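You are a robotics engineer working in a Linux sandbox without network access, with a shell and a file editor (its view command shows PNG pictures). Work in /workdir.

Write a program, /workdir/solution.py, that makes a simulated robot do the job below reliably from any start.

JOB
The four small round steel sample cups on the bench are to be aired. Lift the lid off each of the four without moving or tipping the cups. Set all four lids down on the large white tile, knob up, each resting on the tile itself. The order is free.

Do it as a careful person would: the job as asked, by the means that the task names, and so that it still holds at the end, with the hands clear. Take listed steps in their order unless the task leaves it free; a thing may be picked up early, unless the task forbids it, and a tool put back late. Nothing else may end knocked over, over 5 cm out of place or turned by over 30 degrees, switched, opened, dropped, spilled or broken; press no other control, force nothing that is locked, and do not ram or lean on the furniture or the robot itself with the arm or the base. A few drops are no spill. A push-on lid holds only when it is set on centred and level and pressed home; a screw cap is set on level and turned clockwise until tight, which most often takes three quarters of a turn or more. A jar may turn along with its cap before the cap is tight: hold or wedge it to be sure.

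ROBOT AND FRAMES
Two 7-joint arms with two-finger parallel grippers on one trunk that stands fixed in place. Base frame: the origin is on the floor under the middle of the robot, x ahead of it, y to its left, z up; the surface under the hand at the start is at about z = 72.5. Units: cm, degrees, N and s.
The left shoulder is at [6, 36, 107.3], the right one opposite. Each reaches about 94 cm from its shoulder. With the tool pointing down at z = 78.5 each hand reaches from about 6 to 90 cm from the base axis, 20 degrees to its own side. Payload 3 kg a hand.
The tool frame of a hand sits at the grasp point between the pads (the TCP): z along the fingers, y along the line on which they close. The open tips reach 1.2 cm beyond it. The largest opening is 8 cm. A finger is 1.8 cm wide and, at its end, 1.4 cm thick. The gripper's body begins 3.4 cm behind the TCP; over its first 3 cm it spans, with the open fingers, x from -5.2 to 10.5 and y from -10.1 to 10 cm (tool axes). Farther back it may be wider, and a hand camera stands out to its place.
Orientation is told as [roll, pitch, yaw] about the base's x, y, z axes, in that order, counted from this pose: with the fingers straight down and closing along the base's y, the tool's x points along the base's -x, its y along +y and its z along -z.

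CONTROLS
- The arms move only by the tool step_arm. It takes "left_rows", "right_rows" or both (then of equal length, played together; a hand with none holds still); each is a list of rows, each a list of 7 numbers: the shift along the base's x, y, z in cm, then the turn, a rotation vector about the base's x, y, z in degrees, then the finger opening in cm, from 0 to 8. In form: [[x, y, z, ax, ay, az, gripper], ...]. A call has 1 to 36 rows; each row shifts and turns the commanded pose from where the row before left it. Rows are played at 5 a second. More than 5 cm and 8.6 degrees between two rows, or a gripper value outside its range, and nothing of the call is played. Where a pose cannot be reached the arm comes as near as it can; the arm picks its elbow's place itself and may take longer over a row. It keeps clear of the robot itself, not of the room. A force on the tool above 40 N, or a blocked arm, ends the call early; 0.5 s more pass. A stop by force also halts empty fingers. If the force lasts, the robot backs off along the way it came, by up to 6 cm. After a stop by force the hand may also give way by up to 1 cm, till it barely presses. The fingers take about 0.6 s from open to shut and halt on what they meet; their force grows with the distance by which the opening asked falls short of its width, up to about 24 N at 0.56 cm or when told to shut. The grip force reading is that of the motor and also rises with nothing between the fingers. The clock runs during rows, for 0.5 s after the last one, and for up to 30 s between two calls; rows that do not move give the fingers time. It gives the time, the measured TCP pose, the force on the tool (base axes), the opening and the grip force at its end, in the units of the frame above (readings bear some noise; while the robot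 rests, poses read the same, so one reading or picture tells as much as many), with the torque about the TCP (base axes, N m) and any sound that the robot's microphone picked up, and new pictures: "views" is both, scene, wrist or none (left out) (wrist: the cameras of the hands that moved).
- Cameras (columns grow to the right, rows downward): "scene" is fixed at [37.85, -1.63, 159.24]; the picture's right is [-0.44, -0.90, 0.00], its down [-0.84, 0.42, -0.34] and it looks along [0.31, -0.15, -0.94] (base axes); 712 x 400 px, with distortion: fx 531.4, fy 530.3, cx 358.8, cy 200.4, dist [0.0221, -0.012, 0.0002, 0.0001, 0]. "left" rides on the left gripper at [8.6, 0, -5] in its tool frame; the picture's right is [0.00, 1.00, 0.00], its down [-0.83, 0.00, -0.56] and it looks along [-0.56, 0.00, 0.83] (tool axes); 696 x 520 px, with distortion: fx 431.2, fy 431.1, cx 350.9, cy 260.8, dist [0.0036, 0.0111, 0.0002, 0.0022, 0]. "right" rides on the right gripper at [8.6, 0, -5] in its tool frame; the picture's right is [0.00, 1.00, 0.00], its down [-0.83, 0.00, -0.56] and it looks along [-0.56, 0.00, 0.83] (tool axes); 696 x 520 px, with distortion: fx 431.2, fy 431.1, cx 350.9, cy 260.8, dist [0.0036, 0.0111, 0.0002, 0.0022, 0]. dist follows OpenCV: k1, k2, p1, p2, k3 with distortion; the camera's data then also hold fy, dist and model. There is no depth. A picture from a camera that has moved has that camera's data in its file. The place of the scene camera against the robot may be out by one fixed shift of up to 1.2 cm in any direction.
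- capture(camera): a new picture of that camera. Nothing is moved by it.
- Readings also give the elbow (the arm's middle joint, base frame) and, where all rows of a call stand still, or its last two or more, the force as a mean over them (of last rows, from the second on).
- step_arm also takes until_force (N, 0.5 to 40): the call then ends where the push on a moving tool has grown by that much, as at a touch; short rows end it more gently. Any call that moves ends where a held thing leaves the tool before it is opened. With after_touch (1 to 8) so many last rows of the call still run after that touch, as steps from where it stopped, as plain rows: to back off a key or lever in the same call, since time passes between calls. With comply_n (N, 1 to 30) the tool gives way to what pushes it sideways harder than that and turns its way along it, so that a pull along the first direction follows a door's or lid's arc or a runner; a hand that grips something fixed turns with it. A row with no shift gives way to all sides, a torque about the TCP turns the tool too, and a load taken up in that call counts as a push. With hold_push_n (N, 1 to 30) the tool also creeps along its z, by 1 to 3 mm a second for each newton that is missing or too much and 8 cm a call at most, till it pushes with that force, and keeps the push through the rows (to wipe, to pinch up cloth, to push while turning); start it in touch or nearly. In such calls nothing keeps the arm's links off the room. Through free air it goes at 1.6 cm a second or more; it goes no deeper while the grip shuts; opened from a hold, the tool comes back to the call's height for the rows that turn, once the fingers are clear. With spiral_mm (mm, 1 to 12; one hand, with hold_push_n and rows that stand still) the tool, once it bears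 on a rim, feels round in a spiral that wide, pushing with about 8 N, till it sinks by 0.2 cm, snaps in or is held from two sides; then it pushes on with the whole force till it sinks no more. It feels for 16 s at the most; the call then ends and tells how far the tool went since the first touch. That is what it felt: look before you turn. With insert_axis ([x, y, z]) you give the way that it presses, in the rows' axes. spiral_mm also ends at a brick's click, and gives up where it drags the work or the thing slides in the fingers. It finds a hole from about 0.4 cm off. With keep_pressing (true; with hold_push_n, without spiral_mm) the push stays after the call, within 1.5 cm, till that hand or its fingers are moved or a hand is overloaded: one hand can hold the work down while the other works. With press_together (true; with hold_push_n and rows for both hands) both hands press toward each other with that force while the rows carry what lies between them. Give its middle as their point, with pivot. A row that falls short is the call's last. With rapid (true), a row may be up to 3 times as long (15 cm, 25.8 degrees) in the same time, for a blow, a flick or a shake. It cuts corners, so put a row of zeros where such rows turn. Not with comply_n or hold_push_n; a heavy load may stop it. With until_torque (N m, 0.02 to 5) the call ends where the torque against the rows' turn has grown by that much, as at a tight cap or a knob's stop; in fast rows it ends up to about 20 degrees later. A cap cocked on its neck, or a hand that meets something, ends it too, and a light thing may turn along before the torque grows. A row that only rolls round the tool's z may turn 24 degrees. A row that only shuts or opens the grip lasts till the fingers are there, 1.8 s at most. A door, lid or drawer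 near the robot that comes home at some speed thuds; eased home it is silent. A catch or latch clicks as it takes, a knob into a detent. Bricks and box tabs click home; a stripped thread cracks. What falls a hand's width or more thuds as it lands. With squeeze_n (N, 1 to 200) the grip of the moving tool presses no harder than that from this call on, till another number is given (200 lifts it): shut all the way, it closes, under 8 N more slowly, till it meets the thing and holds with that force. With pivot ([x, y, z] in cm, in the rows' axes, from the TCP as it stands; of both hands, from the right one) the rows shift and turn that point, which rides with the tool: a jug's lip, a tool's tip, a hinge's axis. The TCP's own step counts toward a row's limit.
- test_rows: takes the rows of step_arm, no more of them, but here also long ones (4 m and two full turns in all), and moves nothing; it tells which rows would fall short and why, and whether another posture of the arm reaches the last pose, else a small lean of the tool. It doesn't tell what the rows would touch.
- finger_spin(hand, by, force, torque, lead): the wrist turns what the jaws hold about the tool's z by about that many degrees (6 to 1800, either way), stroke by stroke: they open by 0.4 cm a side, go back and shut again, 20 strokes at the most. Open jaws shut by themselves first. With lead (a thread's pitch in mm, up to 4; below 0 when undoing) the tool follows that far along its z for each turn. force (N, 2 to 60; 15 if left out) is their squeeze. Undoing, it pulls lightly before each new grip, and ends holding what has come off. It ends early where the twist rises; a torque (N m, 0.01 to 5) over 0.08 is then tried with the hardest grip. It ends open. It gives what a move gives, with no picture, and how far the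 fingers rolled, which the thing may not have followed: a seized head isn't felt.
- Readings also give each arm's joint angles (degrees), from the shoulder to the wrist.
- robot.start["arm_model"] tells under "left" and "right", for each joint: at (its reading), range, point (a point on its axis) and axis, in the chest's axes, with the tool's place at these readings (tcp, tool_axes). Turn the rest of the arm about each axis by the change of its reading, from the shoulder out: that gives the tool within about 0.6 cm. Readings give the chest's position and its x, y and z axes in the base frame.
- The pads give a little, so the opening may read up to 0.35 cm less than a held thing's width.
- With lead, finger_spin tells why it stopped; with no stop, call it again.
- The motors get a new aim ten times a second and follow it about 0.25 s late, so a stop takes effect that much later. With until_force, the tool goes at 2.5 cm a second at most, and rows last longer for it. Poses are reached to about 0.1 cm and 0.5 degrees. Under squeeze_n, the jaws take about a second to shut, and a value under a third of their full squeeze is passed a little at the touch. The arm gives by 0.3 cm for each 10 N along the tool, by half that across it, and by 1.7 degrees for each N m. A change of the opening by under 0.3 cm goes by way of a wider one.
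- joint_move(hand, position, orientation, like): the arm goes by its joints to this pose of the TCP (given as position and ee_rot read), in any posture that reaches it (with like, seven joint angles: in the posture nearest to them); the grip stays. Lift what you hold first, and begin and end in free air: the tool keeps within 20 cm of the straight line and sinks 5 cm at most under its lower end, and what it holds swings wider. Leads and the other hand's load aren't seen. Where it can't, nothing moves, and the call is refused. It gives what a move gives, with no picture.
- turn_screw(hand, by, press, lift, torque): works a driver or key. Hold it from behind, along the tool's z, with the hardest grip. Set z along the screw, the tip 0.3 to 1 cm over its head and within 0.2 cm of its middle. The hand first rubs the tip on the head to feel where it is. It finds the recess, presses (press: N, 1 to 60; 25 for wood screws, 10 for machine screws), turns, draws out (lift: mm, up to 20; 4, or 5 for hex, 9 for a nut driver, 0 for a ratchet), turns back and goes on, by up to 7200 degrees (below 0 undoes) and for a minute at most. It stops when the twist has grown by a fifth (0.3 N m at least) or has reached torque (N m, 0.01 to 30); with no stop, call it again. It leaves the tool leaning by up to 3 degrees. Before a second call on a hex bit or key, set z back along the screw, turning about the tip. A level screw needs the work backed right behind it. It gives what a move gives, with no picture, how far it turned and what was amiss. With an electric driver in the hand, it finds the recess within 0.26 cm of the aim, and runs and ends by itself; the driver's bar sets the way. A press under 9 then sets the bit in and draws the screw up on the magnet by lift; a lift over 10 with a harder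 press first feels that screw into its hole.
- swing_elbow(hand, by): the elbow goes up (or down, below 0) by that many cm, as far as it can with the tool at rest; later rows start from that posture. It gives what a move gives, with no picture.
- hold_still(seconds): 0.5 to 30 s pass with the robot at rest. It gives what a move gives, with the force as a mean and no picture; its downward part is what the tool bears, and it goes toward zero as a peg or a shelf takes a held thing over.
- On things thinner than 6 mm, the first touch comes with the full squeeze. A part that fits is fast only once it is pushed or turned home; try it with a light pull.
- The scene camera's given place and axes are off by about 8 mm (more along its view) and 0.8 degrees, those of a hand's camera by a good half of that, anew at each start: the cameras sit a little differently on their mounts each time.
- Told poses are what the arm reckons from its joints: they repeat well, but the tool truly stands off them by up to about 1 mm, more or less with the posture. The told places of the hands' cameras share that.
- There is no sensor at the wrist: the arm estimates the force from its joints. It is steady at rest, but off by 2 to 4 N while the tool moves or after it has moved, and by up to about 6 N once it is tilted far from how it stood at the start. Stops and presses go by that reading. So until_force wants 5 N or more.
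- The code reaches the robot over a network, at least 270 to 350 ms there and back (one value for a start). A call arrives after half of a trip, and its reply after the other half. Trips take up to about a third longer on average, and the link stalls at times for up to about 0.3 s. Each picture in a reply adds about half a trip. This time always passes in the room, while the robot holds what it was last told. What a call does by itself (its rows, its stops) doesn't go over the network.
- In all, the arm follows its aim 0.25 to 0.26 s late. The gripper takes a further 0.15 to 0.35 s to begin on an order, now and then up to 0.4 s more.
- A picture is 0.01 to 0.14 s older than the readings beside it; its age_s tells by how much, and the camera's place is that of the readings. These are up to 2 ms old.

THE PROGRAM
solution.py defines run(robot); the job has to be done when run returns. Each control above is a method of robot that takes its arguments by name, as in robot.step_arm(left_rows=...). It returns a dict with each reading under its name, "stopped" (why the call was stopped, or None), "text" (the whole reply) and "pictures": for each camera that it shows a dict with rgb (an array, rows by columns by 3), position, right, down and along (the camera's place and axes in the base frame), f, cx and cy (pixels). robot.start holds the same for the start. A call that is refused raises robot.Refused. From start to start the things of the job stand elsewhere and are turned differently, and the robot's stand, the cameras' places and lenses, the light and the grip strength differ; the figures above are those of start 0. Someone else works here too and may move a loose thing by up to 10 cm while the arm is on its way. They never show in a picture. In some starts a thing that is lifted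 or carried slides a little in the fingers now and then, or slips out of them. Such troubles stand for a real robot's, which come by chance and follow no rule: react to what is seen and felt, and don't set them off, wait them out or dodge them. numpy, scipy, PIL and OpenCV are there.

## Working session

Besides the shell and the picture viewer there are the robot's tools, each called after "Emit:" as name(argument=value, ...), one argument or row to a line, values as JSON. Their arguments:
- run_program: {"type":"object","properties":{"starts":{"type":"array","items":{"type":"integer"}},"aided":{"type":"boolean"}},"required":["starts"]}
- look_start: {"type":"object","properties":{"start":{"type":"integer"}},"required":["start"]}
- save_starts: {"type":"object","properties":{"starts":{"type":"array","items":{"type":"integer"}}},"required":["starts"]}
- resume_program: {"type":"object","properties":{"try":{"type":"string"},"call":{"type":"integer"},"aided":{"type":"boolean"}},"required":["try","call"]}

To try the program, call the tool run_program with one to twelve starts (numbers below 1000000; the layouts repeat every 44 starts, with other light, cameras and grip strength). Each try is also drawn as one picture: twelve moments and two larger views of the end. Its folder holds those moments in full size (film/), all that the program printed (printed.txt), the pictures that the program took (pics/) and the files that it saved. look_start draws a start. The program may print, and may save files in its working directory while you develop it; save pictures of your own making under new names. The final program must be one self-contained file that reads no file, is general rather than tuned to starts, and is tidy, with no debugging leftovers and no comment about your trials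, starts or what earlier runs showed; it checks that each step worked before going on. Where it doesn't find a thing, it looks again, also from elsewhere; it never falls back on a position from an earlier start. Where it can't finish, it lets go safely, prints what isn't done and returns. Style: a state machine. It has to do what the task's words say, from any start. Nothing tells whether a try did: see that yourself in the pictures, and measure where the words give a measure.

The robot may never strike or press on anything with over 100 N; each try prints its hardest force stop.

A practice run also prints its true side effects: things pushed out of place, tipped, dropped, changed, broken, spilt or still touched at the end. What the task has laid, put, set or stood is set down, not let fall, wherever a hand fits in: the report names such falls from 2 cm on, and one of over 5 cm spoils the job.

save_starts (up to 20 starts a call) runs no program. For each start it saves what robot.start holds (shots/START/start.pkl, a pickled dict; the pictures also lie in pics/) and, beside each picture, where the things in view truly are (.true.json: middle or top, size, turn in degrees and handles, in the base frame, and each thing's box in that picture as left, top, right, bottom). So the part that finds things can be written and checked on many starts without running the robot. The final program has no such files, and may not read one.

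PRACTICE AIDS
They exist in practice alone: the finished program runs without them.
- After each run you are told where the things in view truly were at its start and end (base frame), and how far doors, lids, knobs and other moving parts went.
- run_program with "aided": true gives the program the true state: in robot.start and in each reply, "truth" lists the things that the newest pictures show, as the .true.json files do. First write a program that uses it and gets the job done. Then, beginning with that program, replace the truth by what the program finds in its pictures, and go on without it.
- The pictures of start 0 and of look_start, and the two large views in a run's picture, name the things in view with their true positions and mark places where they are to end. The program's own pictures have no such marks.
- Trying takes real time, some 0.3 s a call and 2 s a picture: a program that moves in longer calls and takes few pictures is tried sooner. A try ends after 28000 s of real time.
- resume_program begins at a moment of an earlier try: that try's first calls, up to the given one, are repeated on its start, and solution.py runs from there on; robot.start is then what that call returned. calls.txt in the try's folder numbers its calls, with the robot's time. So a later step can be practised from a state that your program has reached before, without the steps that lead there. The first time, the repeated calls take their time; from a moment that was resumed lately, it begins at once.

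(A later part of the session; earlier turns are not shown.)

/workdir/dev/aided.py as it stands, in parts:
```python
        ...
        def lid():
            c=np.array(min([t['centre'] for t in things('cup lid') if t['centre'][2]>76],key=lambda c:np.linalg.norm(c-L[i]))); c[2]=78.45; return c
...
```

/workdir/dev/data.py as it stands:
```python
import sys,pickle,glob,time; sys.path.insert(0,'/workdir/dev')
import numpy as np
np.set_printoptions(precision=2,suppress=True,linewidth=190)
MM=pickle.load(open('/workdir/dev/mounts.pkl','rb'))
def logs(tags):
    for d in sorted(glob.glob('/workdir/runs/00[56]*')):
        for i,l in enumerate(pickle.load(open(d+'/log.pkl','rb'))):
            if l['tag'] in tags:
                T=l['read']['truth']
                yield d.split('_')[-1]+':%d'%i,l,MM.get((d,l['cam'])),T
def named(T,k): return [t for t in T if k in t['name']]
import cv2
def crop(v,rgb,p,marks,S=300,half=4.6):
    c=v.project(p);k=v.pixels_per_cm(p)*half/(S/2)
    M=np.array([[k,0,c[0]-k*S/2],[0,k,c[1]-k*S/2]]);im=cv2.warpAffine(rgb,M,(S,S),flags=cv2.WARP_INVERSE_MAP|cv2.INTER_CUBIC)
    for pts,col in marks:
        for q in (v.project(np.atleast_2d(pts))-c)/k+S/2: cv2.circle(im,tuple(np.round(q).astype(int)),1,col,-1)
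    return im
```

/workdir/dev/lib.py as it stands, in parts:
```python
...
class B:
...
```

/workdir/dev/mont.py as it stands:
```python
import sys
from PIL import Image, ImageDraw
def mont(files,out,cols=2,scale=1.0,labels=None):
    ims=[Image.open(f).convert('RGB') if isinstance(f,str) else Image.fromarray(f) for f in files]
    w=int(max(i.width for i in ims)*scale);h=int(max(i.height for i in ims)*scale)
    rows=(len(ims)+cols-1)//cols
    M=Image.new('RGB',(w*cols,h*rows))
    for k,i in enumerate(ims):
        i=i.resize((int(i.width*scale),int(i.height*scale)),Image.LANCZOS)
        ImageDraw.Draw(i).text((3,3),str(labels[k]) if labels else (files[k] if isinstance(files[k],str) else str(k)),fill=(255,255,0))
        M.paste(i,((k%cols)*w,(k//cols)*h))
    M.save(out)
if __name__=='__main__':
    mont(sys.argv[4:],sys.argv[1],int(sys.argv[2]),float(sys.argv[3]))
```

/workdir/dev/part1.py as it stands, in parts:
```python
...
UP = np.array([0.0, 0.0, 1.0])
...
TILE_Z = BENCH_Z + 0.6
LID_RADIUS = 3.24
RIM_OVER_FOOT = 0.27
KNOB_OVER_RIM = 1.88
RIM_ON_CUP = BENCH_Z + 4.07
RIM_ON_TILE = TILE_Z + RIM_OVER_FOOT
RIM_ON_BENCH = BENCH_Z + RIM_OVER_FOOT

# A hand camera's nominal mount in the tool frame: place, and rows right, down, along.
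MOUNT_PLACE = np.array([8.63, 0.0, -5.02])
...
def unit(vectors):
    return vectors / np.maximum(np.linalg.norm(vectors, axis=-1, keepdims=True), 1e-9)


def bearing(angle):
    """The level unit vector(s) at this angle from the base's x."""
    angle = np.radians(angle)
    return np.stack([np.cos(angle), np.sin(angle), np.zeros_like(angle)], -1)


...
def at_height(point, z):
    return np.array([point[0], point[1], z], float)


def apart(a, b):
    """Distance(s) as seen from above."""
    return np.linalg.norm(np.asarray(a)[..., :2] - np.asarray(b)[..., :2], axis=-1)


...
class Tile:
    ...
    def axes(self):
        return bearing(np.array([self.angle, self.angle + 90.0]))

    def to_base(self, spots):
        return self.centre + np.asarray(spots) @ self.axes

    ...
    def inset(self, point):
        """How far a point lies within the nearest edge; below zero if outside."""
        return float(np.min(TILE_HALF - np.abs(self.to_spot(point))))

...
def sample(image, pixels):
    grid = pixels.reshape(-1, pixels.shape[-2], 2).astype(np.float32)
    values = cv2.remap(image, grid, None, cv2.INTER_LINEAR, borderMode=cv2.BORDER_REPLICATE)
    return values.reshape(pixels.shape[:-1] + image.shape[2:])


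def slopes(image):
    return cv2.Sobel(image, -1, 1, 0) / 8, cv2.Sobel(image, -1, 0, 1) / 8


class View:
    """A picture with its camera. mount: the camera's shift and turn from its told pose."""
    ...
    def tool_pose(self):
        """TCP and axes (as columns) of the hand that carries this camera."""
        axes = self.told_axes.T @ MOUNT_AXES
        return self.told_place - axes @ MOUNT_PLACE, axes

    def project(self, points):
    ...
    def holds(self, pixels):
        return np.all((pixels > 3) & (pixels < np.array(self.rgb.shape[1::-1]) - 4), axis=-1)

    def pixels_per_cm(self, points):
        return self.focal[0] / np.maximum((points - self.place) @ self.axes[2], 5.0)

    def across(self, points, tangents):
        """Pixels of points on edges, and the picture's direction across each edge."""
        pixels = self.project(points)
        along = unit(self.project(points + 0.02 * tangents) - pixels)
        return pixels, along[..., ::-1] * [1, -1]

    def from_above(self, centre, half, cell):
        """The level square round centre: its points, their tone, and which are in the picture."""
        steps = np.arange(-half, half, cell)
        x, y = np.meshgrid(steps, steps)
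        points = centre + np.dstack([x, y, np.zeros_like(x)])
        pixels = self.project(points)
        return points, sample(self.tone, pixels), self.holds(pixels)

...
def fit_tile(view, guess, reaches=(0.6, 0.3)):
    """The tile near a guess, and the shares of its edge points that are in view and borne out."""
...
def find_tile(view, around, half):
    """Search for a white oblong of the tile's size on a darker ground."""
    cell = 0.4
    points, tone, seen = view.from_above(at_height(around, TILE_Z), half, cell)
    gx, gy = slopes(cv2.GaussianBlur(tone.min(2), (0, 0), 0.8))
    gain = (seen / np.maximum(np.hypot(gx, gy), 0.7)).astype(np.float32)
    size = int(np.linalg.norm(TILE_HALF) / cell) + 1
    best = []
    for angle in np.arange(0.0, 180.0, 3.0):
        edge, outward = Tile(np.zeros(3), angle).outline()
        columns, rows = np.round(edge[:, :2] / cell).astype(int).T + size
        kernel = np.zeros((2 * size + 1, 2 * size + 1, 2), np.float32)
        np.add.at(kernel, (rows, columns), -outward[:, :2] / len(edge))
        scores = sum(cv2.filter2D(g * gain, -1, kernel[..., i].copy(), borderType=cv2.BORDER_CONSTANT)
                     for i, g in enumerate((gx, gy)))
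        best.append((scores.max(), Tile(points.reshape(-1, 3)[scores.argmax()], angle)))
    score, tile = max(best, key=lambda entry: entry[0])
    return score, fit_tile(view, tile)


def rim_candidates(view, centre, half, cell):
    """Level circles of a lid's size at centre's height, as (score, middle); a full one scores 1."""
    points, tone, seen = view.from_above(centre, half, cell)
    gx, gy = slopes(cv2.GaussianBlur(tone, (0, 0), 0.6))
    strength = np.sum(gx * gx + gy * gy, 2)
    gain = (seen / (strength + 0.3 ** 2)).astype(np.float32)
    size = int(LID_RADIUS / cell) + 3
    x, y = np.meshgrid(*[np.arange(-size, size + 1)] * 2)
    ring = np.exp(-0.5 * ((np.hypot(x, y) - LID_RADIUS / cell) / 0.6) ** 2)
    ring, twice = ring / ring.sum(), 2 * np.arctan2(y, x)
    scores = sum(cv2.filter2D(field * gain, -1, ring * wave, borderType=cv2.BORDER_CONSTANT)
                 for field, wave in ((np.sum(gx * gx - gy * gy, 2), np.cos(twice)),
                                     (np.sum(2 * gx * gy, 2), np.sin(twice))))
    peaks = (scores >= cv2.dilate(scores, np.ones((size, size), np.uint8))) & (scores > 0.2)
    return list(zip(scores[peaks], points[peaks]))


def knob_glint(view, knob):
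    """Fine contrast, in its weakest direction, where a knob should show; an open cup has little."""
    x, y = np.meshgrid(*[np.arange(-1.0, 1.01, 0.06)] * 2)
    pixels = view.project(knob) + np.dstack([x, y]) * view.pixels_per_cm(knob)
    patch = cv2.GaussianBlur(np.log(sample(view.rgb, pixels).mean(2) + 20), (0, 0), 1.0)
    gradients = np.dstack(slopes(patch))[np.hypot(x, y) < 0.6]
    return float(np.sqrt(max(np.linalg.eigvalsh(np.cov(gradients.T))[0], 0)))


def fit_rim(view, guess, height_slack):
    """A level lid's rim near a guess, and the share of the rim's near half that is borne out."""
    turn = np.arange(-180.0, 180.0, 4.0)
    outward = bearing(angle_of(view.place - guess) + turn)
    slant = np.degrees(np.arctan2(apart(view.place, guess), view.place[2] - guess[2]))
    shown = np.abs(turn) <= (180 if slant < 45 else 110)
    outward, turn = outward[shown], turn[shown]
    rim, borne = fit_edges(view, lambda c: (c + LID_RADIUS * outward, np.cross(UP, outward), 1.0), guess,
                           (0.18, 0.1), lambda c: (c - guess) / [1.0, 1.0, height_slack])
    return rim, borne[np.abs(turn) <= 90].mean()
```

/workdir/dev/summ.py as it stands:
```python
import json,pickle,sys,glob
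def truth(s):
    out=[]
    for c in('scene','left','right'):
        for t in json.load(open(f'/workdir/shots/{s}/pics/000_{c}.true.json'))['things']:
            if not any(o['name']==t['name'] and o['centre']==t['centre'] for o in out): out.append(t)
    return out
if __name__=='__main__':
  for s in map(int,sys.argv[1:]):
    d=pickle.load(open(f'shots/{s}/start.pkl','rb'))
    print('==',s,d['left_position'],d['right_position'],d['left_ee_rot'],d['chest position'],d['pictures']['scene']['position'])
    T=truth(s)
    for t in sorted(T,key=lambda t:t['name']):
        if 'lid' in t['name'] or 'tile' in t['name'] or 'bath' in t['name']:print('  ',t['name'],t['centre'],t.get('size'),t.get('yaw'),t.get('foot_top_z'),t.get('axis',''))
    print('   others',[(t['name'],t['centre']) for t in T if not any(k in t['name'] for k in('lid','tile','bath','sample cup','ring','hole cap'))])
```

View /workdir/dev/m1.png

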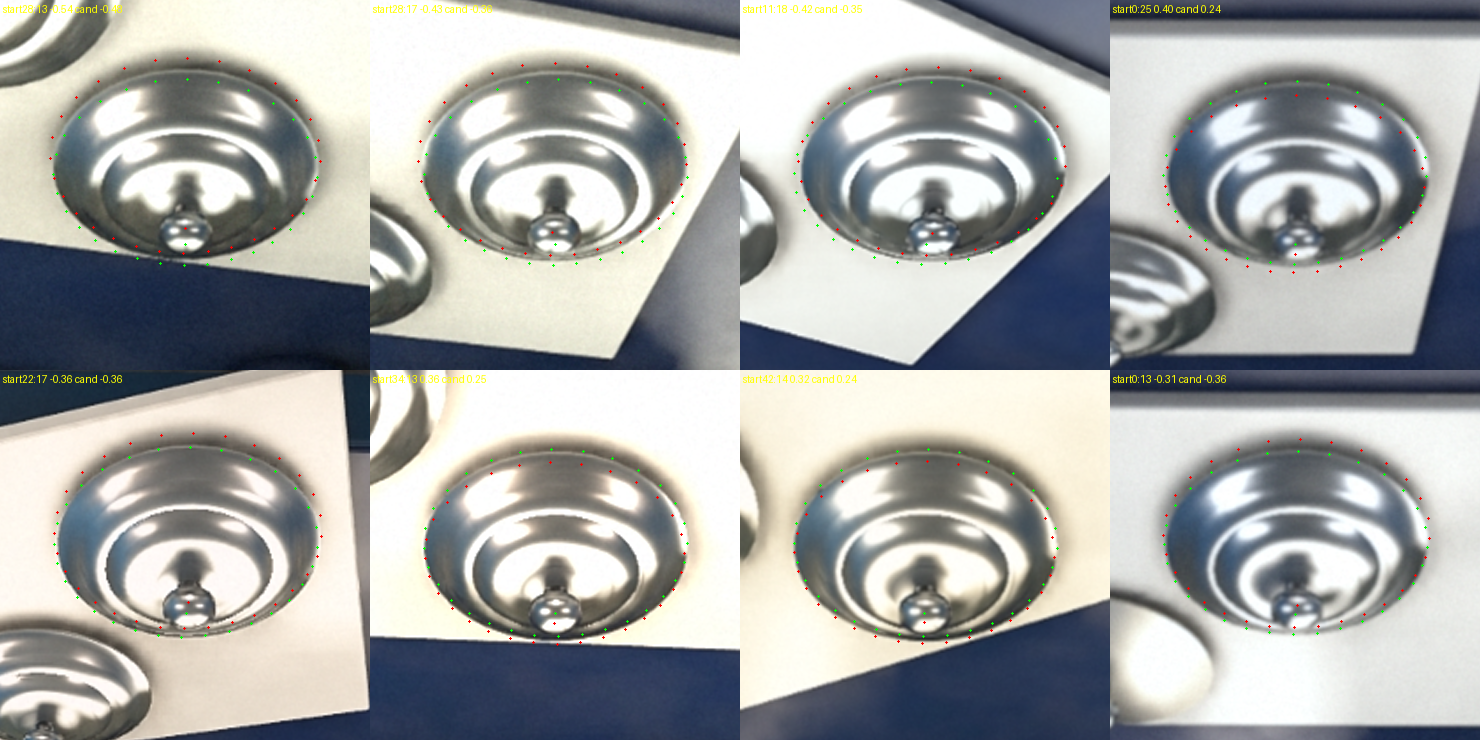

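```bash
cd /workdir/dev && python - <<'E'
s=open('part1.py').read()
a=s.index('def rim_candidates'); b=s.index('def fit_rim')
s=s[:a]+'''def ring_scores(tone, seen, radius):
    """For each cell, the share of a circle of that radius (in cells) along which an edge runs."""
    gx, gy = slopes(cv2.GaussianBlur(tone, (0, 0), 0.6))
    gain = (seen / (np.sum(gx * gx + gy * gy, 2) + 0.3 ** 2)).astype(np.float32)
    x, y = np.meshgrid(*[np.arange(-int(radius) - 3, int(radius) + 4)] * 2)
    ring = np.exp(-0.5 * ((np.hypot(x, y) - radius) / 0.6) ** 2)
    ring, twice = ring / ring.sum(), 2 * np.arctan2(y, x)
    return sum(cv2.filter2D(field * gain, -1, ring * wave, borderType=cv2.BORDER_CONSTANT)
               for field, wave in ((np.sum(gx * gx - gy * gy, 2), np.cos(twice)),
                                   (np.sum(2 * gx * gy, 2), np.sin(twice))))


def rim_candidates(view, centre, half, cell):
    """Level circles of a lid's size at centre's height, as (score, middle)."""
    points, tone, seen = view.square(centre, half, cell)
    scores = ring_scores(tone, seen, LID_RADIUS / cell)
    size = int(LID_RADIUS / cell)
    peaks = (scores >= cv2.dilate(scores, np.ones((size, size), np.uint8))) & (scores > 0.2)
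    return list(zip(scores[peaks], points[peaks]))


def find_knob(view, guess, reach):
    """The best round, glinting spot within reach of a guess: its place, roundness and glint.

    Glint is fine contrast in its weakest direction; a rim or an open cup has little of it."""
    cell = 0.05
    ray = unit(guess - view.place)
    sideways = unit(np.cross(view.axes[1], ray))
    points, tone, seen = view.square(guess, reach + 1.0, cell, np.array([sideways, np.cross(ray, sideways)]))
    roundness = ring_scores(tone, seen, KNOB_RADIUS / cell)
    gx, gy = slopes(cv2.GaussianBlur(np.log(tone.mean(2)), (0, 0), 1.2) / cell)
    disc = cv2.getStructuringElement(cv2.MORPH_ELLIPSE, (int(2 * KNOB_RADIUS / cell) | 1,) * 2)
    x, y, xx, yy, xy = (cv2.filter2D(f, -1, disc / disc.sum()) for f in (gx, gy, gx * gx, gy * gy, gx * gy))
    xx, yy, xy = xx - x * x, yy - y * y, xy - x * y
    glint = np.sqrt(np.maximum((xx + yy) / 2 - np.hypot((xx - yy) / 2, xy), 0))
    within = seen & (np.linalg.norm(points - guess, axis=2) <= reach)
    best = np.unravel_index(np.argmax(roundness * glint * within), within.shape)
    return points[best], roundness[best] * within[best], glint[best]


'''+s[b:]
s=s.replace('''    def from_above(self, centre, half, cell):
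        """The level square round centre: its points, their tone, and which are in the picture."""
        steps = np.arange(-half, half, cell)
        x, y = np.meshgrid(steps, steps)
        points = centre + np.dstack([x, y, np.zeros_like(x)])
''','''    def on_level(self, point, z):
        """Where the line of sight through a point meets that height."""
        return self.place + (point - self.place) * (z - self.place[2]) / (point[2] - self.place[2])

    def square(self, centre, half, cell, sides=np.eye(2, 3)):
        """A square round centre, level by default: its points, their tone, and which are in view."""
        steps = np.arange(-half, half, cell)
        points = centre + np.dstack(np.meshgrid(steps, steps)) @ sides
''').replace('from_above','square').replace('RIM_OVER_FOOT = 0.27\n','KNOB_RADIUS = 0.57\nRIM_OVER_FOOT = 0.27\n')
open('part1.py','w').write(s)
E
cat > t7.py <<'E'
from data import *
import part1
from part1 import *
from collections import defaultdict
from mont import mont
D=[(n,View(l['pic'],m),l,T) for n,l,m,T in logs(('look','near','placed','over'))]
for KR in map(float,sys.argv[1:]):
  part1.KNOB_RADIUS=KR;print('R',KR)
  E_=defaultdict(list);rng=np.random.default_rng(0);O=[]
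  for n,v,l,T in D:
    tcp,ax=v.tool_pose(); f=unit(at_height(-ax[:,0],0)); B=np.array([f,np.cross(UP,f),UP])
    lids=named(T,'cup lid')
    if l['tag']!='over': lids=[min(lids,key=lambda t:apart(t['centre'],tcp+3*f))]
    for t in lids:
        z=RIM_ON_CUP if t['centre'][2]>76 else RIM_ON_TILE
        c=at_height(t['centre'],z+1.68)
        if not v.holds(v.project(c+2*bearing(np.arange(0,360,30.)))).all(): continue
        k,r,g=find_knob(v,c+at_height(rng.uniform(-.4,.4,2),0),1.2); k=v.on_level(k,c[2])
        E_[l['tag'],round(z),t['name'][:4]].append(np.r_[r,g,r*g,(B@(k-c))[:2]])
        O.append((apart(k,c),crop(v,l['pic']['rgb'],c,[(c,(0,255,0)),(k,(255,0,0))],250,2),n+l['tag']))
  for k in sorted(E_):
    A=np.array(E_[k]);print(k,len(A),'mean',A.mean(0),'sd',A.std(0)[3:],'min',A.min(0),'max',A.max(0)[3:])
O.sort(key=lambda o:-o[0]);mont([o[1] for o in O[:12]],'m1.png',6,1,[o[2] for o in O[:12]])
E
time python t7.py 0.52 0.6 0.56
```

```text
R 0.52
('look', 77, 'dome') 39 mean [0.44 0.61 0.27 0.11 0.05] sd [0.32 0.22] min [ 0.26  0.54  0.14 -0.89 -0.24] max [0.48 0.75]
('look', 77, 'flat') 13 mean [ 0.48  0.67  0.32 -0.03 -0.08] sd [0.1  0.11] min [ 0.39  0.58  0.25 -0.18 -0.28] max [0.16 0.08]
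('near', 77, 'dome') 39 mean [ 0.32  0.45  0.14  0.06 -0.07] sd [0.59 0.29] min [ 0.18  0.34  0.08 -1.5  -0.93] max [0.73 0.24]
('near', 77, 'flat') 13 mean [ 0.41  0.64  0.27 -0.24 -0.07] sd [0.14 0.1 ] min [ 0.36  0.57  0.25 -0.5  -0.24] max [0.02 0.09]
('over', 73, 'dome') 41 mean [0.51 0.49 0.25 0.15 0.1 ] sd [0.29 0.28] min [ 0.33  0.36  0.16 -0.86 -0.73] max [0.73 0.93]
('over', 73, 'flat') 20 mean [ 0.46  0.49  0.22 -0.02 -0.04] sd [0.18 0.19] min [ 0.34  0.43  0.15 -0.26 -0.43] max [0.26 0.31]
('over', 77, 'dome') 52 mean [ 0.65  0.66  0.43  0.18 -0.02] sd [0.19 0.24] min [ 0.47  0.42  0.24 -0.18 -0.51] max [0.69 0.43]
('over', 77, 'flat') 13 mean [ 0.47  0.59  0.27  0.08 -0.07] sd [0.19 0.17] min [ 0.42  0.49  0.21 -0.22 -0.4 ] max [0.42 0.14]
('placed', 73, 'dome') 39 mean [0.5  0.71 0.36 0.01 0.02] sd [0.56 0.13] min [ 0.36  0.58  0.26 -1.61 -0.3 ] max [0.5  0.24]
('placed', 73, 'flat') 13 mean [ 0.59  0.74  0.44 -0.06  0.01] sd [0.12 0.11] min [ 0.4   0.62  0.26 -0.21 -0.2 ] max [0.16 0.12]
R 0.6
('look', 77, 'dome') 39 mean [ 0.37  0.59  0.22 -0.03  0.03] sd [0.33 0.3 ] min [ 0.27  0.41  0.15 -0.89 -1.01] max [0.5  0.77]
('look', 77, 'flat') 13 mean [ 0.48  0.68  0.32 -0.1  -0.01] sd [0.1  0.11] min [ 0.39  0.57  0.26 -0.21 -0.24] max [0.09 0.12]
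('near', 77, 'dome') 39 mean [ 0.31  0.42  0.13  0.14 -0.03] sd [0.66 0.34] min [ 0.17  0.34  0.08 -1.58 -0.92] max [0.83 1.17]
('near', 77, 'flat') 13 mean [ 0.32  0.62  0.2  -0.29 -0.01] sd [0.12 0.11] min [ 0.24  0.56  0.14 -0.47 -0.24] max [-0.09  0.13]
('over', 73, 'dome') 41 mean [0.49 0.48 0.24 0.15 0.12] sd [0.26 0.24] min [ 0.33  0.37  0.16 -0.79 -0.47] max [0.84 0.62]
('over', 73, 'flat') 20 mean [ 0.46  0.48  0.22 -0.06  0.05] sd [0.15 0.19] min [ 0.27  0.41  0.15 -0.29 -0.33] max [0.21 0.38]
('over', 77, 'dome') 52 mean [ 0.52  0.65  0.34  0.13 -0.08] sd [0.2  0.25] min [ 0.36  0.44  0.2  -0.29 -0.64] max [0.63 0.53]
('over', 77, 'flat') 13 mean [ 0.4   0.53  0.22  0.03 -0.11] sd [0.19 0.19] min [ 0.31  0.42  0.15 -0.24 -0.47] max [0.47 0.1 ]
('placed', 73, 'dome') 39 mean [ 0.47  0.62  0.29 -0.46  0.01] sd [0.78 0.43] min [ 0.34  0.39  0.19 -1.56 -0.86] max [0.52 1.13]
('placed', 73, 'flat') 13 mean [ 0.6   0.73  0.43 -0.1   0.02] sd [0.13 0.1 ] min [ 0.4   0.61  0.27 -0.29 -0.17] max [0.13 0.16]
R 0.56
('look', 77, 'dome') 39 mean [0.42 0.6  0.25 0.08 0.09] sd [0.33 0.25] min [ 0.3   0.44  0.16 -0.89 -0.21] max [0.41 0.83]
('look', 77, 'flat') 13 mean [ 0.49  0.67  0.33 -0.07 -0.02] sd [0.11 0.12] min [ 0.42  0.58  0.24 -0.21 -0.25] max [0.16 0.15]
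('near', 77, 'dome') 39 mean [0.33 0.43 0.14 0.15 0.  ] sd [0.65 0.36] min [ 0.17  0.19  0.07 -1.54 -0.88] max [0.73 1.22]
('near', 77, 'flat') 13 mean [ 0.37  0.63  0.23 -0.24 -0.03] sd [0.15 0.1 ] min [ 0.3   0.56  0.2  -0.48 -0.24] max [0.02 0.08]
('over', 73, 'dome') 41 mean [0.51 0.49 0.25 0.12 0.09] sd [0.26 0.25] min [ 0.35  0.37  0.17 -0.74 -0.61] max [0.57 0.56]
('over', 73, 'flat') 20 mean [ 0.47  0.48  0.23 -0.06  0.02] sd [0.16 0.21] min [ 0.32  0.42  0.16 -0.29 -0.42] max [0.21 0.31]
('over', 77, 'dome') 52 mean [ 0.59  0.66  0.4   0.17 -0.03] sd [0.19 0.24] min [ 0.4   0.44  0.21 -0.25 -0.46] max [0.63 0.53]
('over', 77, 'flat') 13 mean [ 0.44  0.55  0.24  0.01 -0.1 ] sd [0.14 0.16] min [ 0.28  0.42  0.17 -0.24 -0.47] max [0.3 0.1]
('placed', 73, 'dome') 39 mean [ 0.48  0.67  0.32 -0.14  0.06] sd [0.68 0.36] min [ 0.36  0.43  0.22 -1.59 -0.86] max [0.56 1.13]
('placed', 73, 'flat') 13 mean [ 0.62  0.73  0.45 -0.08  0.02] sd [0.13 0.1 ] min [ 0.47  0.61  0.29 -0.29 -0.17] max [0.16 0.16]
real	0m17.188s
user	0m14.275s
sys	0m2.835s
```

```bash
cd /workdir/dev && python - <<'E'
s=open('part1.py').read()
a=s.index('def find_knob'); b=s.index('def fit_rim')
s=s[:a]+'''def knob_glint(view, knob):
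    """Fine contrast, in its weakest direction, where a knob should show; an open cup has little."""
    x, y = np.meshgrid(*[np.arange(-1.0, 1.01, 0.06)] * 2)
    pixels = view.project(knob) + np.dstack([x, y]) * view.pixels_per_cm(knob)
    patch = cv2.GaussianBlur(np.log(sample(view.rgb, pixels).mean(2) + 20), (0, 0), 1.0)
    gradients = np.dstack(slopes(patch))[np.hypot(x, y) < 0.6]
    return float(np.sqrt(max(np.linalg.eigvalsh(np.cov(gradients.T))[0], 0)))


'''+s[b:]
s=s.replace('KNOB_RADIUS = 0.57\n','')
open('part1.py','w').write(s)
E
cat > t8.py <<'E'
from data import *
import part1
from part1 import *
from collections import defaultdict
import matplotlib; matplotlib.use('Agg')
E
cat > t8.py <<'E'
# which (radius,height) circles show up on the lids, using the truth centre refined by nothing
from data import *
from part1 import *
from collections import defaultdict
from mont import mont
A=defaultdict(list)
rs=np.arange(0.3,3.8,0.04); zs=np.arange(2.4,-0.6,-0.04); out=bearing(np.arange(0,360,6.))
for n,l,m,T in logs(('look','near','placed')):
    v=View(l['pic'],m);tcp,ax=v.tool_pose(); f=unit(at_height(-ax[:,0],0))
    t=min(named(T,'cup lid'),key=lambda t:apart(t['centre'],tcp+3*f));z=RIM_ON_CUP if t['centre'][2]>76 else RIM_ON_TILE
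    c=at_height(t['centre'],z)
    if z>76: c=fit_rim(v,max(rim_candidates(v,c,6,0.12),key=lambda e:e[0])[1],0.01)[0]
    P=c+rs[None,:,None,None]*out+zs[:,None,None,None]*UP
    px,nm=v.across(P,np.cross(UP,out)); gx,gy=slopes(v.tone); gx=sample(gx,px);gy=sample(gy,px)
    a=gx*nm[...,:1]+gy*nm[...,1:]; b=gx*nm[...,1:]-gy*nm[...,:1]; a=(a*a).sum(-1);b=(b*b).sum(-1)
    A[t['name'][:4],l['tag']].append((a/(a+30*b+0.1**2)).mean(-1))
ims=[cv2.applyColorMap(np.uint8(np.clip(np.mean(A[k],0)*300,0,255)),cv2.COLORMAP_JET)[...,::-1].copy() for k in sorted(A)]
mont(ims,'m1.png',3,5,[str(k) for k in sorted(A)])
for k in sorted(A):
    S=np.mean(A[k],0).astype(np.float32); pk=np.argwhere((S>=cv2.dilate(S,np.ones((5,5),np.uint8)))&(S>0.42)); print(k,[(round(rs[j],2),round(zs[i],2),round(float(S[i,j]),2)) for i,j in pk])
E
python t8.py | sed 's/np.float64//g'
```

```text
('dome', 'look') [((2.38), (0.72), 0.44), ((3.26), (-0.0), 0.8)]
('dome', 'near') [((2.06), (0.56), 0.46), ((3.26), (0.04), 0.67)]
('dome', 'placed') [((1.82), (1.08), 0.42), ((2.18), (0.64), 0.56), ((3.5), (-0.24), 0.66)]
('flat', 'look') [((3.26), (0.04), 0.7)]
('flat', 'near') [((3.26), (-0.0), 0.56)]
('flat', 'placed') [((3.5), (-0.24), 0.67)]
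```

View /workdir/dev/m1.png

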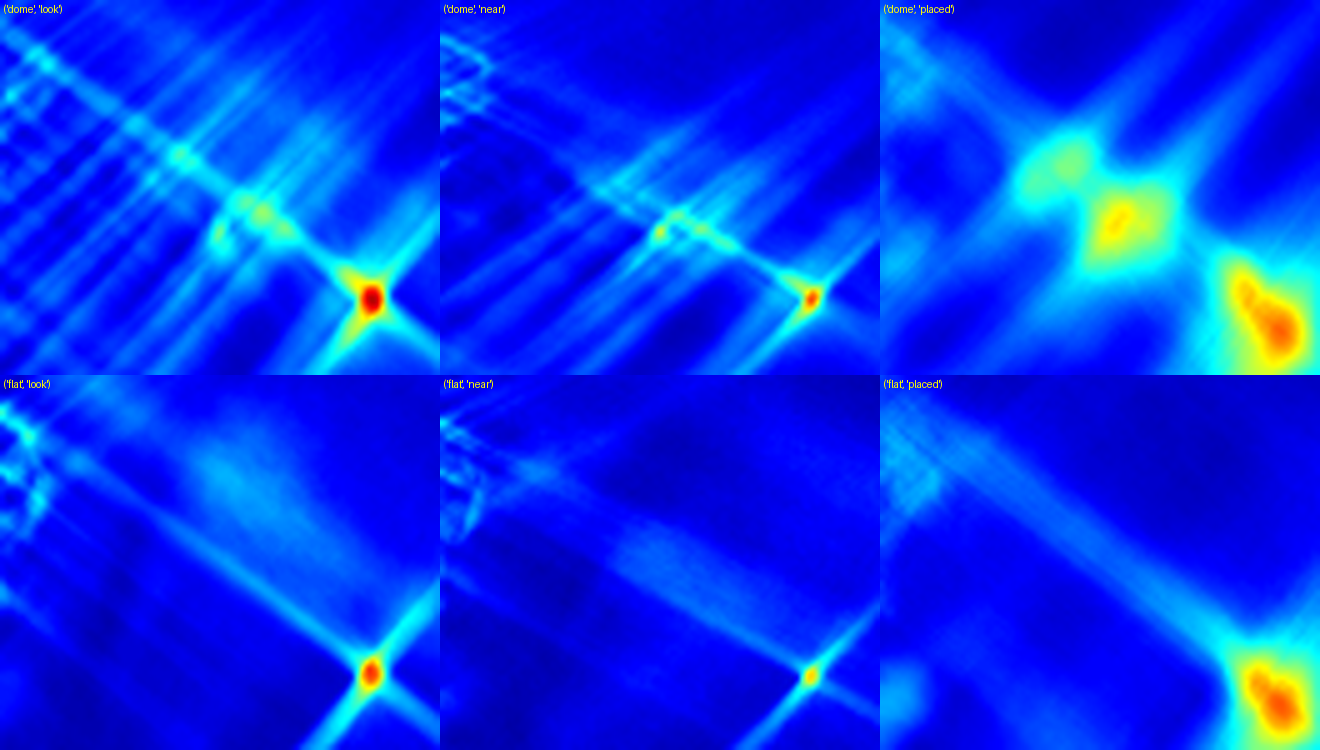

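```bash
cd /workdir/dev && python - <<'E'
s=open('part1.py').read()
a=s.index('def ring_scores'); b=s.index('def knob_glint')
s=s[:a]+'''def rim_candidates(view, centre, half):
    """Level circles of a lid's size at centre's height, as (score, middle); a full one scores 1."""
    cell = 0.15
    points, tone, seen = view.from_above(centre, half, cell)
    gx, gy = slopes(cv2.GaussianBlur(tone, (0, 0), 0.6))
    gain = (seen / (np.sum(gx * gx + gy * gy, 2) + 0.3 ** 2)).astype(np.float32)
    size = int(LID_RADIUS / cell) + 3
    x, y = np.meshgrid(*[np.arange(-size, size + 1)] * 2)
    ring = np.exp(-0.5 * ((np.hypot(x, y) - LID_RADIUS / cell) / 0.6) ** 2)
    ring, twice = ring / ring.sum(), 2 * np.arctan2(y, x)
    scores = sum(cv2.filter2D(field * gain, -1, ring * wave, borderType=cv2.BORDER_CONSTANT)
                 for field, wave in ((np.sum(gx * gx - gy * gy, 2), np.cos(twice)),
                                     (np.sum(2 * gx * gy, 2), np.sin(twice))))
    peaks = (scores >= cv2.dilate(scores, np.ones((size, size), np.uint8))) & (scores > MIN_RIM_SCORE)
    return zip(scores[peaks], points[peaks])


'''+s[b:]
s=s.replace('''    def square(self, centre, half, cell, sides=np.eye(2, 3)):
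        """A square round centre, level by default: its points, their tone, and which are in view."""
        steps = np.arange(-half, half, cell)
        points = centre + np.dstack(np.meshgrid(steps, steps)) @ sides
''','''    def from_above(self, centre, half, cell):
        """The level square round centre: its points, their tone, and which are in the picture."""
        steps = np.arange(-half, half, cell)
        points = centre + np.dstack(np.meshgrid(steps, steps)) @ np.eye(2, 3)
''').replace('view.square','view.from_above')
s=s.replace('# A hand camera\'s nominal','''# What a picture has to show.
MIN_RIM_SCORE = 0.35
MIN_GLINT = 0.033

# A hand camera's nominal''')
s+='''

def find_lids(view, tile, around, half):
    """The lids that lie knob up within half (cm) of a place: on a cup, the tile or the bench."""
    found = []
    for z in (RIM_ON_CUP, RIM_ON_TILE, RIM_ON_BENCH):
        for score, guess in rim_candidates(view, at_height(around, z), half + LID_RADIUS):
            over_tile = tile.inset(view.on_level(guess, RIM_ON_TILE)) > 0
            outline = view.project(guess + LID_RADIUS * bearing(np.arange(0.0, 360.0, 30.0)))
            glint = knob_glint(view, guess + KNOB_OVER_RIM * UP)
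            if over_tile == (z == RIM_ON_TILE) and view.holds(outline).all() and glint > MIN_GLINT:
                rim, borne = fit_rim(view, guess, 0.01)
                found.append((score + borne, rim, score,borne,glint))
    lids = []
    for e in sorted(found, key=lambda entry: -entry[0]):
        if all(apart(view.on_level(e[1], lid[1][2]), lid[1]) > LID_RADIUS for lid in lids):
            lids.append(e)
    return lids
'''
open('part1.py','w').write(s)
E
cat > t9.py <<'E'
from data import *
from part1 import *
from summ import truth
from collections import defaultdict
G=defaultdict(list)
for n,l,m,T in logs(sys.argv[1:]):
    v=View(l['pic'],m);tcp,ax=v.tool_pose(); f=unit(at_height(-ax[:,0],0))
    t=named(truth(int(n[5:].split(':')[0])),'tile')[0];tile=Tile(at_height(t['centre'],TILE_Z),t['yaw'])
    L=[at_height(t['centre'],RIM_ON_CUP if t['centre'][2]>76 else RIM_ON_TILE) for t in named(T,'cup lid')]
    if l['tag'] in('above','placed'):
        t2,inv,b=fit_tile(v,tile)
        row=[inv,b,b/inv,apart(t2.centre,tile.centre),abs(t2.angle-tile.angle)]
        if l['tag']=='above':
            c=at_height(tcp+0.27*f,TILE_Z);P,tone,seen=v.from_above(c,3.5,0.1);ok=(apart(P,c)<3.1)&((P-c)@f<2)
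            gx,gy=slopes(cv2.GaussianBlur(tone,(0,0),1));rgb=tone**2-20
            row+=[np.sqrt((gx*gx+gy*gy).sum(2))[ok].max(),(rgb[...,0]/rgb[...,2])[ok].min(),rgb[...,0][ok].min()]
        G[l['tag']+' tile'].append(row)
        if l['tag']=='above': continue
    ar=tcp+f*(10 if l['tag']=='over' else 2);half=35 if l['tag']=='over' else 12
    F=find_lids(v,tile,ar,half)
    for e in F:
        if min(np.linalg.norm(e[1]-c) for c in L)>1: print('false',n,l['tag'],e[1],np.round(e[2:],3))
        else: G[l['tag']].append([e[0],e[2],e[3],e[4]*10])
    for c in L:
        if v.holds(v.project(c+3.6*bearing(np.arange(0,360,30.)))).all() and apart(c,ar)<half and not any(np.linalg.norm(e[1]-c)<1 for e in F): print('missed',n,l['tag'],c,apart(c,ar).round(1))
for k in G: print(k,len(G[k]),np.min(G[k],0),np.median(G[k],0),np.max(G[k],0))
E
(python t9.py over above > o1.txt &  python t9.py look near placed > o2.txt; wait); cat o1.txt o2.txt
```

```text
false start40:1 over [83.82 21.02 72.77] [0.47 0.8  0.04]
false start40:1 over [106.06 -26.46  76.57] [0.36 0.71 0.04]
false start40:6 over [106.01 -27.14  76.57] [0.36 0.78 0.04]
false start40:19 over [106.2  -27.13  76.57] [0.37 0.84 0.04]
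over 122 [1.15 0.59 0.4  0.35] [1.77 0.82 0.93 0.62] [1.92 0.92 1.   0.93]
above tile 52 [  0.33   0.26   0.57   0.02   0.01   0.17   0.97 132.22] [  0.49   0.37   0.75   0.32   0.3    0.37   1.07 187.7 ] [  0.8    0.59   1.     0.6    0.93   0.64   1.15 243.43]
false start0:21 near [77.07 -1.2  72.77] [0.39 0.2  0.05]
false start11:13 placed [ 66.58 -17.49  73.37] [0.42 0.16 0.06]
false start17:12 near [82.79 27.6  72.77] [0.4  0.58 0.06]
false start22:3 near [ 73.29 -28.91  72.77] [0.39 0.73 0.04]
false start3:11 near [82.9  12.56 72.77] [0.35 0.49 0.04]
false start34:11 near [52.77 63.75 72.77] [0.39 0.53 0.05]
false start42:12 near [77.28 22.27 72.77] [0.43 0.6  0.05]
false start5:12 near [72.8  27.67 72.77] [0.4  0.51 0.06]
look 64 [1.48 0.65 0.76 0.45] [1.7  0.79 0.93 0.64] [1.89 0.89 1.   0.77]
near 52 [1.04 0.47 0.27 0.37] [1.57 0.68 0.89 0.5 ] [1.8  0.8  1.   0.64]
placed tile 52 [0.42 0.41 0.81 0.02 0.01] [0.66 0.64 0.95 0.24 0.3 ] [1.   0.99 1.01 0.63 0.9 ]
placed 101 [1.03 0.37 0.49 0.54] [1.66 0.77 0.91 0.76] [1.8  0.86 1.   0.97]
```

```bash
cd /workdir && grep -h "^go" runs/006_start*/printed.txt | grep -v "None$" | cut -c1-260; grep -h -A12 "^go.*[^e]$" runs/006_start1*/printed.txt | grep -v "^go" | head -20 | cut -c1-300; cd dev; python - <<'E'
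from data import *
from part1 import *
from summ import truth
M=[]
for s in range(44):
    T=truth(s);t=named(T,'tile')[0];L=np.array([c['centre'] for c in named(T,'cup lid')]);f=bearing(45. if s==34 else 1.)
    tile=Tile(at_height(t['centre'],TILE_Z),t['yaw']);S=tile.to_base([[-8.4,-2.5],[-2.8,2.5],[2.8,-2.5],[8.4,2.5]])
    if len(L): M.append([((L[0]-S)@f).min(),apart(L,tile.centre).max(),((L-tile.centre)@np.cross(UP,f)).min(),((L-tile.centre)@np.cross(UP,f)).max()])
print(np.min(M,0),np.max(M,0))
E
```

```text
go left [70.63 -3.42 76.08] err [0.07 0.08 0.27] -> [70.7, -3.34, 76.35] [0.1, -20.2, 1.4] [-0.5, -1.5, -1.1] 0.98 44.1 stopped in row 3 (left hand): the force on the tool changed by as much as was asked; the commanded pose now lies on the row's line, as far a
go right [ 60.58 -15.32  76.02] err [ 0.14 -0.03  0.49] -> [60.72, -15.35, 76.51] [0.2, -19.9, 1.3] [0.1, 1.8, 1.2] 1.0 34.0 stopped in row 3 (right hand): the force on the tool changed by as much as was asked; the commanded pose now lies on the row's line, as
go left [61.17 -4.14 76.07] err [-0.01 -0.07  0.27] -> [61.16, -4.21, 76.34] [0.0, -20.0, 1.1] [1.6, -1.7, 0.5] 1.0 34.2 stopped in row 3 (left hand): the force on the tool changed by as much as was asked; the commanded pose now lies on the row's line, as far 
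go right [55.4   5.79 81.95] err [ 1.69  0.09 -2.52] -> [57.09, 5.88, 79.43] [0.0, -20.2, 1.3] [-2.2, 0.6, -1.3] 3.0 0.1 stopped in row 2 (right hand): the force on the tool changed by as much as was asked; the commanded pose now lies on the row's line, as far
go right [38.11  6.97 76.15] err [ 0.18 -0.15  0.38] -> [38.29, 6.82, 76.53] [0.2, -20.0, 1.0] [1.0, 0.8, 1.5] 1.01 23.5 stopped in row 3 (right hand): the force on the tool changed by as much as was asked; the commanded pose now lies on the row's line, as far
go right [ 60.57 -25.77  75.98] err [0.06 0.04 0.55] -> [60.63, -25.73, 76.53] [0.0, -20.0, 1.3] [-0.5, -1.4, 2.9] 0.97 29.8 stopped in row 3 (right hand): the force on the tool changed by as much as was asked; the commanded pose now lies on the row's line, as
go right [ 57.19 -19.06  76.05] err [ 0.07 -0.06  0.28] -> [57.26, -19.12, 76.33] [0.0, -20.0, 1.2] [1.5, 0.0, 0.8] 0.97 29.9 stopped in row 3 (right hand): the force on the tool changed by as much as was asked; the commanded pose now lies on the row's line, a
go left [60.09 -8.24 76.03] err [0.1  0.15 0.01] -> [60.19, -8.09, 76.04] [-0.1, -19.9, 1.2] [-1.1, 1.1, 2.1] 1.09 30.2 stopped in row 3 (left hand): the force on the tool changed by as much as was asked; the commanded pose now lies on the row's line, as far a
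go right [ 37.83 -10.41  76.04] err [-0.06  0.22  0.42] -> [37.77, -10.19, 76.46] [0.2, -20.0, 1.2] [-0.7, 0.3, 2.1] 0.99 42.7 stopped in row 3 (right hand): the force on the tool changed by as much as was asked; the commanded pose now lies on the row's line, 
go right [37.83  0.79 76.04] err [0.03 0.01 0.61] -> [37.86, 0.8, 76.65] [-0.3, -20.2, 1.3] [0.6, -0.2, 0.9] 0.99 43.3 stopped in row 3 (right hand): the force on the tool changed by as much as was asked; the commanded pose now lies on the row's line, as far a
   TRUTH  93.7 [('domed cup li', (71.0, -3.3, 74.4), -66.0, 0)]
time_s: 93.7
left_position: [70.7, -3.34, 76.35]
left_ee_rot: [0.1, -20.2, 1.4]
left_contact_force: [-0.5, -1.5, -1.1]
left_ft_torque: [-0.06, 0.09, -0.04]
left_gripper_width: 0.98
left_gripper_force: 44.1
left_joint angles: [13.9, 59.6, 22.8, 81.1, -55.4, 34.3, 69.2]
left_elbow: [35.39, 25.4, 116.67]
right_position: [30.02, -51.72, 104.04]
right_ee_rot: [0.2, -0.2, 0.1]
--
   TRUTH  33.6 [('flat cup lid', (60.9, -15.4, 74.4), 24.0, 0)]
time_s: 33.6
left_position: [29.97, 51.94, 104.02]
left_ee_rot: [0.0, 0.0, 0.0]
left_contact_force: [1.3, -2.1, 1.1]
left_ft_torque: [0.33, 0.18, -0.18]
left_gripper_width: 8.0
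[  9.77  23.02 -22.72  11.38] [18.32 48.6   9.73 43.84]
```

```bash
cd /workdir && f=$(grep -l "err \[ 1.69" runs/006_start*/printed.txt); echo $f; grep -B6 -A34 "err \[ 1.69" $f | grep -v "^left_" | cut -c1-420; grep -n "until_force.*10" $(dirname $f)/calls.txt | cut -c1-400; head -5 $(dirname $f)/calls.txt | cut -c1-300
```

```text
runs/006_start22/printed.txt
   TRUTH  56.0 [('domed cup li', (35.6, -18.0, 74.6), -21.0, 0)]
grip [35.15, -18.0, 76.36] 3.0 0.0 [0.7, 0.4, -0.9]
   TRUTH grip 57.5 [('domed cup li', (35.5, -18.0, 74.3), -21.0, 0)]
go right [ 35.24 -17.96  79.14] err [-0.1  -0.05  0.17] -> [35.14, -18.01, 79.31] [0.0, -20.0, 1.2] [-0.5, 0.2, -1.6] 3.0 0.0 None
go right [ 31.24 -18.04  85.14] err [ 3.23  0.02 -4.81] -> [34.47, -18.02, 80.33] [0.0, -20.1, 1.2] [0.5, 1.1, -1.4] 3.0 0.0 None
go right [51.9   5.72 87.45] err [ 3.14  0.01 -4.76] -> [55.04, 5.73, 82.69] [-0.2, -19.8, 1.2] [-1.7, 0.0, -0.8] 3.0 0.1 None
go right [55.4   5.79 81.95] err [ 1.69  0.09 -2.52] -> [57.09, 5.88, 79.43] [0.0, -20.2, 1.3] [-2.2, 0.6, -1.3] 3.0 0.1 stopped in row 2 (right hand): the force on the tool changed by as much as was asked; the commanded pose now lies on the row's line, as far along as the tool got
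time_s: 66.2
right_position: [57.09, 5.88, 79.43]
right_ee_rot: [0.0, -20.2, 1.3]
right_contact_force: [-2.2, 0.6, -1.3]
right_ft_torque: [-0.11, -0.02, 0.27]
right_gripper_width: 3.0
right_gripper_force: 0.1
right_joint angles: [-12.2, 65.1, 61.2, 105.0, -93.8, 56.3, 92.3]
right_elbow: [37.21, -35.41, 117.01]
right joints allow a turn about the tool's z of: [30.0, -300.0]
chest position: [-0.01, 0.0, 107.32]
chest axes: [[1.0, 0.0, 0.0001], [0.0, 1.0, 0.0], [-0.0001, 0.0, 1.0]]
stopped in row 2 (right hand): the force on the tool changed by as much as was asked; the commanded pose now lies on the row's line, as far along as the tool got
go right [55.63  5.79 80.  ] err [ 0.01 -0.07  0.02] -> [55.64, 5.72, 80.02] [0.0, -20.1, 1.2] [0.9, 0.6, -2.2] 3.0 0.1 None
go right [55.63  5.79 79.2 ] err [ 0.   -0.    0.07] -> [55.63, 5.79, 79.27] [0.0, -20.0, 1.2] [-0.5, 0.7, -0.8] 3.0 0.0 None
grip [55.67, 5.66, 79.29] 1.03 35.8 [-1.0, 1.2, 0.2]
   TRUTH grip 70.7 [('domed cup li', (55.9, 5.7, 77.6), -67.0, 0)]
go right [55.63  5.79 80.5 ] err [ 0.04 -0.08 -0.02] -> [55.67, 5.71, 80.48] [0.0, -20.0, 1.2] [0.3, 0.4, -2.3] 1.03 35.7 None
   TRUTH  72.1 [('domed cup li', (55.9, 5.7, 78.8), -67.0, 0)]
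go right [48.13  5.64 80.5 ] err [ 0.12 -0.12  0.02] -> [48.25, 5.52, 80.52] [0.0, -20.1, 1.2] [0.2, 1.3, 0.4] 1.03 36.1 None
   TRUTH  73.7 [('domed cup li', (48.5, 5.5, 78.8), -67.0, 0)]
go right [ 38.62 -11.25  80.59] err [ 0.1  -0.09  0.11] -> [38.72, -11.34, 80.7] [0.1, -20.0, 1.2] [-0.1, 0.9, -0.3] 1.03 35.2 None
   TRUTH  76.5 [('domed cup li', (38.9, -11.3, 79.0), -67.0, 0)]
go right [ 38.62 -11.25  77.29] err [ 0.02 -0.08  0.03] -> [38.64, -11.33, 77.32] [0.0, -20.1, 1.2] [-0.2, 0.7, 0.1] 1.03 36.0 None
   TRUTH  78.6 [('domed cup li', (38.9, -11.3, 75.6), -67.0, 0)]
go right [ 38.62 -11.25  76.09] err [ 0.11 -0.06  0.04] -> [38.73, -11.31, 76.13] [0.0, -20.1, 1.2] [0.5, -0.1, -0.5] 1.03 36.2 None
1 1.1 s step_arm
2 4.6 s step_arm
3 6.0 s step_arm
4 8.5 s step_arm
5 8.9 s capture
```

```bash
cd /workdir && grep -H "^go" runs/006_start*/printed.txt | python -c "
import sys,re
for l in sys.stdin:
    e=[abs(float(x)) for x in re.search(r'err \[(.*?)\]',l).group(1).split()]
    if max(e)>0.3 and l.strip().endswith('None'): print(l[:130])
"; cd dev; python - <<'E'
from data import *
from part1 import *
from summ import truth
P=[]
for s in range(44):
    T=truth(s);t=named(T,'tile')[0]
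    tile=Tile(at_height(t['centre'],TILE_Z),t['yaw']);S=tile.to_base([[-8.4,-2.5],[-2.8,2.5],[2.8,-2.5],[8.4,2.5]])
    if S[:,0].min()<40: print(s,t['centre'],t['yaw'],S[:,:2].round(0).tolist())
S=pickle.load(open('/workdir/shots/0/start.pkl','rb'));print(S['arm_model']['right'])
E
cat > /workdir/solution.py <<'E'
import numpy as np
from scipy.spatial.transform import Rotation as Rot
def run(robot):
    park={'left':[30,52,104],'right':[30,-52,104]}
    rows={}
    for h in park:
        p=np.array(robot.start[h+'_position']);q=np.r_[p[:2],104]
        rows[h+'_rows']=[[*((q-p)/8),0,0,0,8]]*8+[[*((park[h]-q)/20),0,0,0,8]]*20
    r=robot.step_arm(**{k:np.array(v).tolist() for k,v in rows.items()})
    why={}
    for h,pitch,yaw in(('right',-20,0),('right',-20,30),('left',-20,0),('right',0,0)):
        print(h,pitch,yaw)
        w=Rot.from_euler('xyz',[0,pitch,yaw],degrees=True).as_rotvec(degrees=True)
        for x in(38,35,32,29,26):
            line=''
            for y in range(15,-41,-5):
                a=np.array([48,y,80.5 if pitch else 104]);b=np.r_[x,y,a[2]]
                rows=np.array([[*(a-park[h]),*w,8],[*(b-a),0,0,0,8],[0,0,-4.5,0,0,0,8]]).tolist()
                res=robot.test_rows(**{h+'_rows':rows});t=res['text']
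                ok='every row is in reach' in t;line+=' o' if ok else ' -'
                if not ok: why.setdefault((h,pitch,yaw),(x,y,t[:330]))
            print(x,line)
    for k in why: print(k,why[k])
    print(list(res))
E
```

```text
runs/006_start22/printed.txt:go right [ 31.24 -18.04  85.14] err [ 3.23  0.02 -4.81] -> [34.47, -18.02, 80.33] [0.0, -20.1, 1.2] [
runs/006_start22/printed.txt:go right [51.9   5.72 87.45] err [ 3.14  0.01 -4.76] -> [55.04, 5.73, 82.69] [-0.2, -19.8, 1.2] [-1.7
6 [38.5, 2.7, 72.8] -87.0 [[36.0, 11.0], [41.0, 6.0], [36.0, -0.0], [41.0, -6.0]]
7 [35.6, -2.0, 72.8] 90.0 [[38.0, -10.0], [33.0, -5.0], [38.0, 1.0], [33.0, 6.0]]
8 [41.0, 3.1, 72.8] -102.0 [[40.0, 12.0], [44.0, 5.0], [38.0, 1.0], [42.0, -6.0]]
22 [37.2, -14.6, 72.8] 105.0 [[42.0, -22.0], [36.0, -18.0], [39.0, -11.0], [33.0, -7.0]]
28 [35.4, 4.7, 72.8] -101.0 [[35.0, 13.0], [38.0, 7.0], [32.0, 2.0], [36.0, -4.0]]
39 [36.7, -4.0, 72.8] -94.0 [[35.0, 5.0], [39.0, -1.0], [34.0, -7.0], [39.0, -13.0]]
{'at': [0.27, 4.36, -1.13, 139.99, 0.15, 35.63, -0.95], 'range': [[-164.0, 164.0], [-99.0, 99.0], [-164.0, 164.0], [6.0, 174.0], [-164.0, 164.0], [-33.0, 179.0], [-209.0, 119.0]], 'point': [[6.0, -36.0, 0.0], [6.0, -36.0, 0.0], [8.4, -35.99, 31.51], [16.63, -36.11, 30.88], [45.71, -36.59, 4.49], [45.71, -36.59, 4.49], [54.51, -36.74, -6.21]], 'axis': [[0.0, 0.0, 1.0], [-0.0047, 1.0, 0.0], [0.076, 0.0004, 0.9971], [0.0149, 0.9999, -0.0015], [0.5828, -0.0099, -0.8126], [0.0171, 0.9999, 0.0], [0.0004, 0.0, -1.0]], 'slides': [False, False, False, False, False, False, False], 'tcp': [54.52, -36.74, -16.21], 'tool_axes': [[-1.0, 0.0004, -0.0004], [0.0004, 1.0, 0.0], [0.0004, 0.0, -1.0]]}
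```

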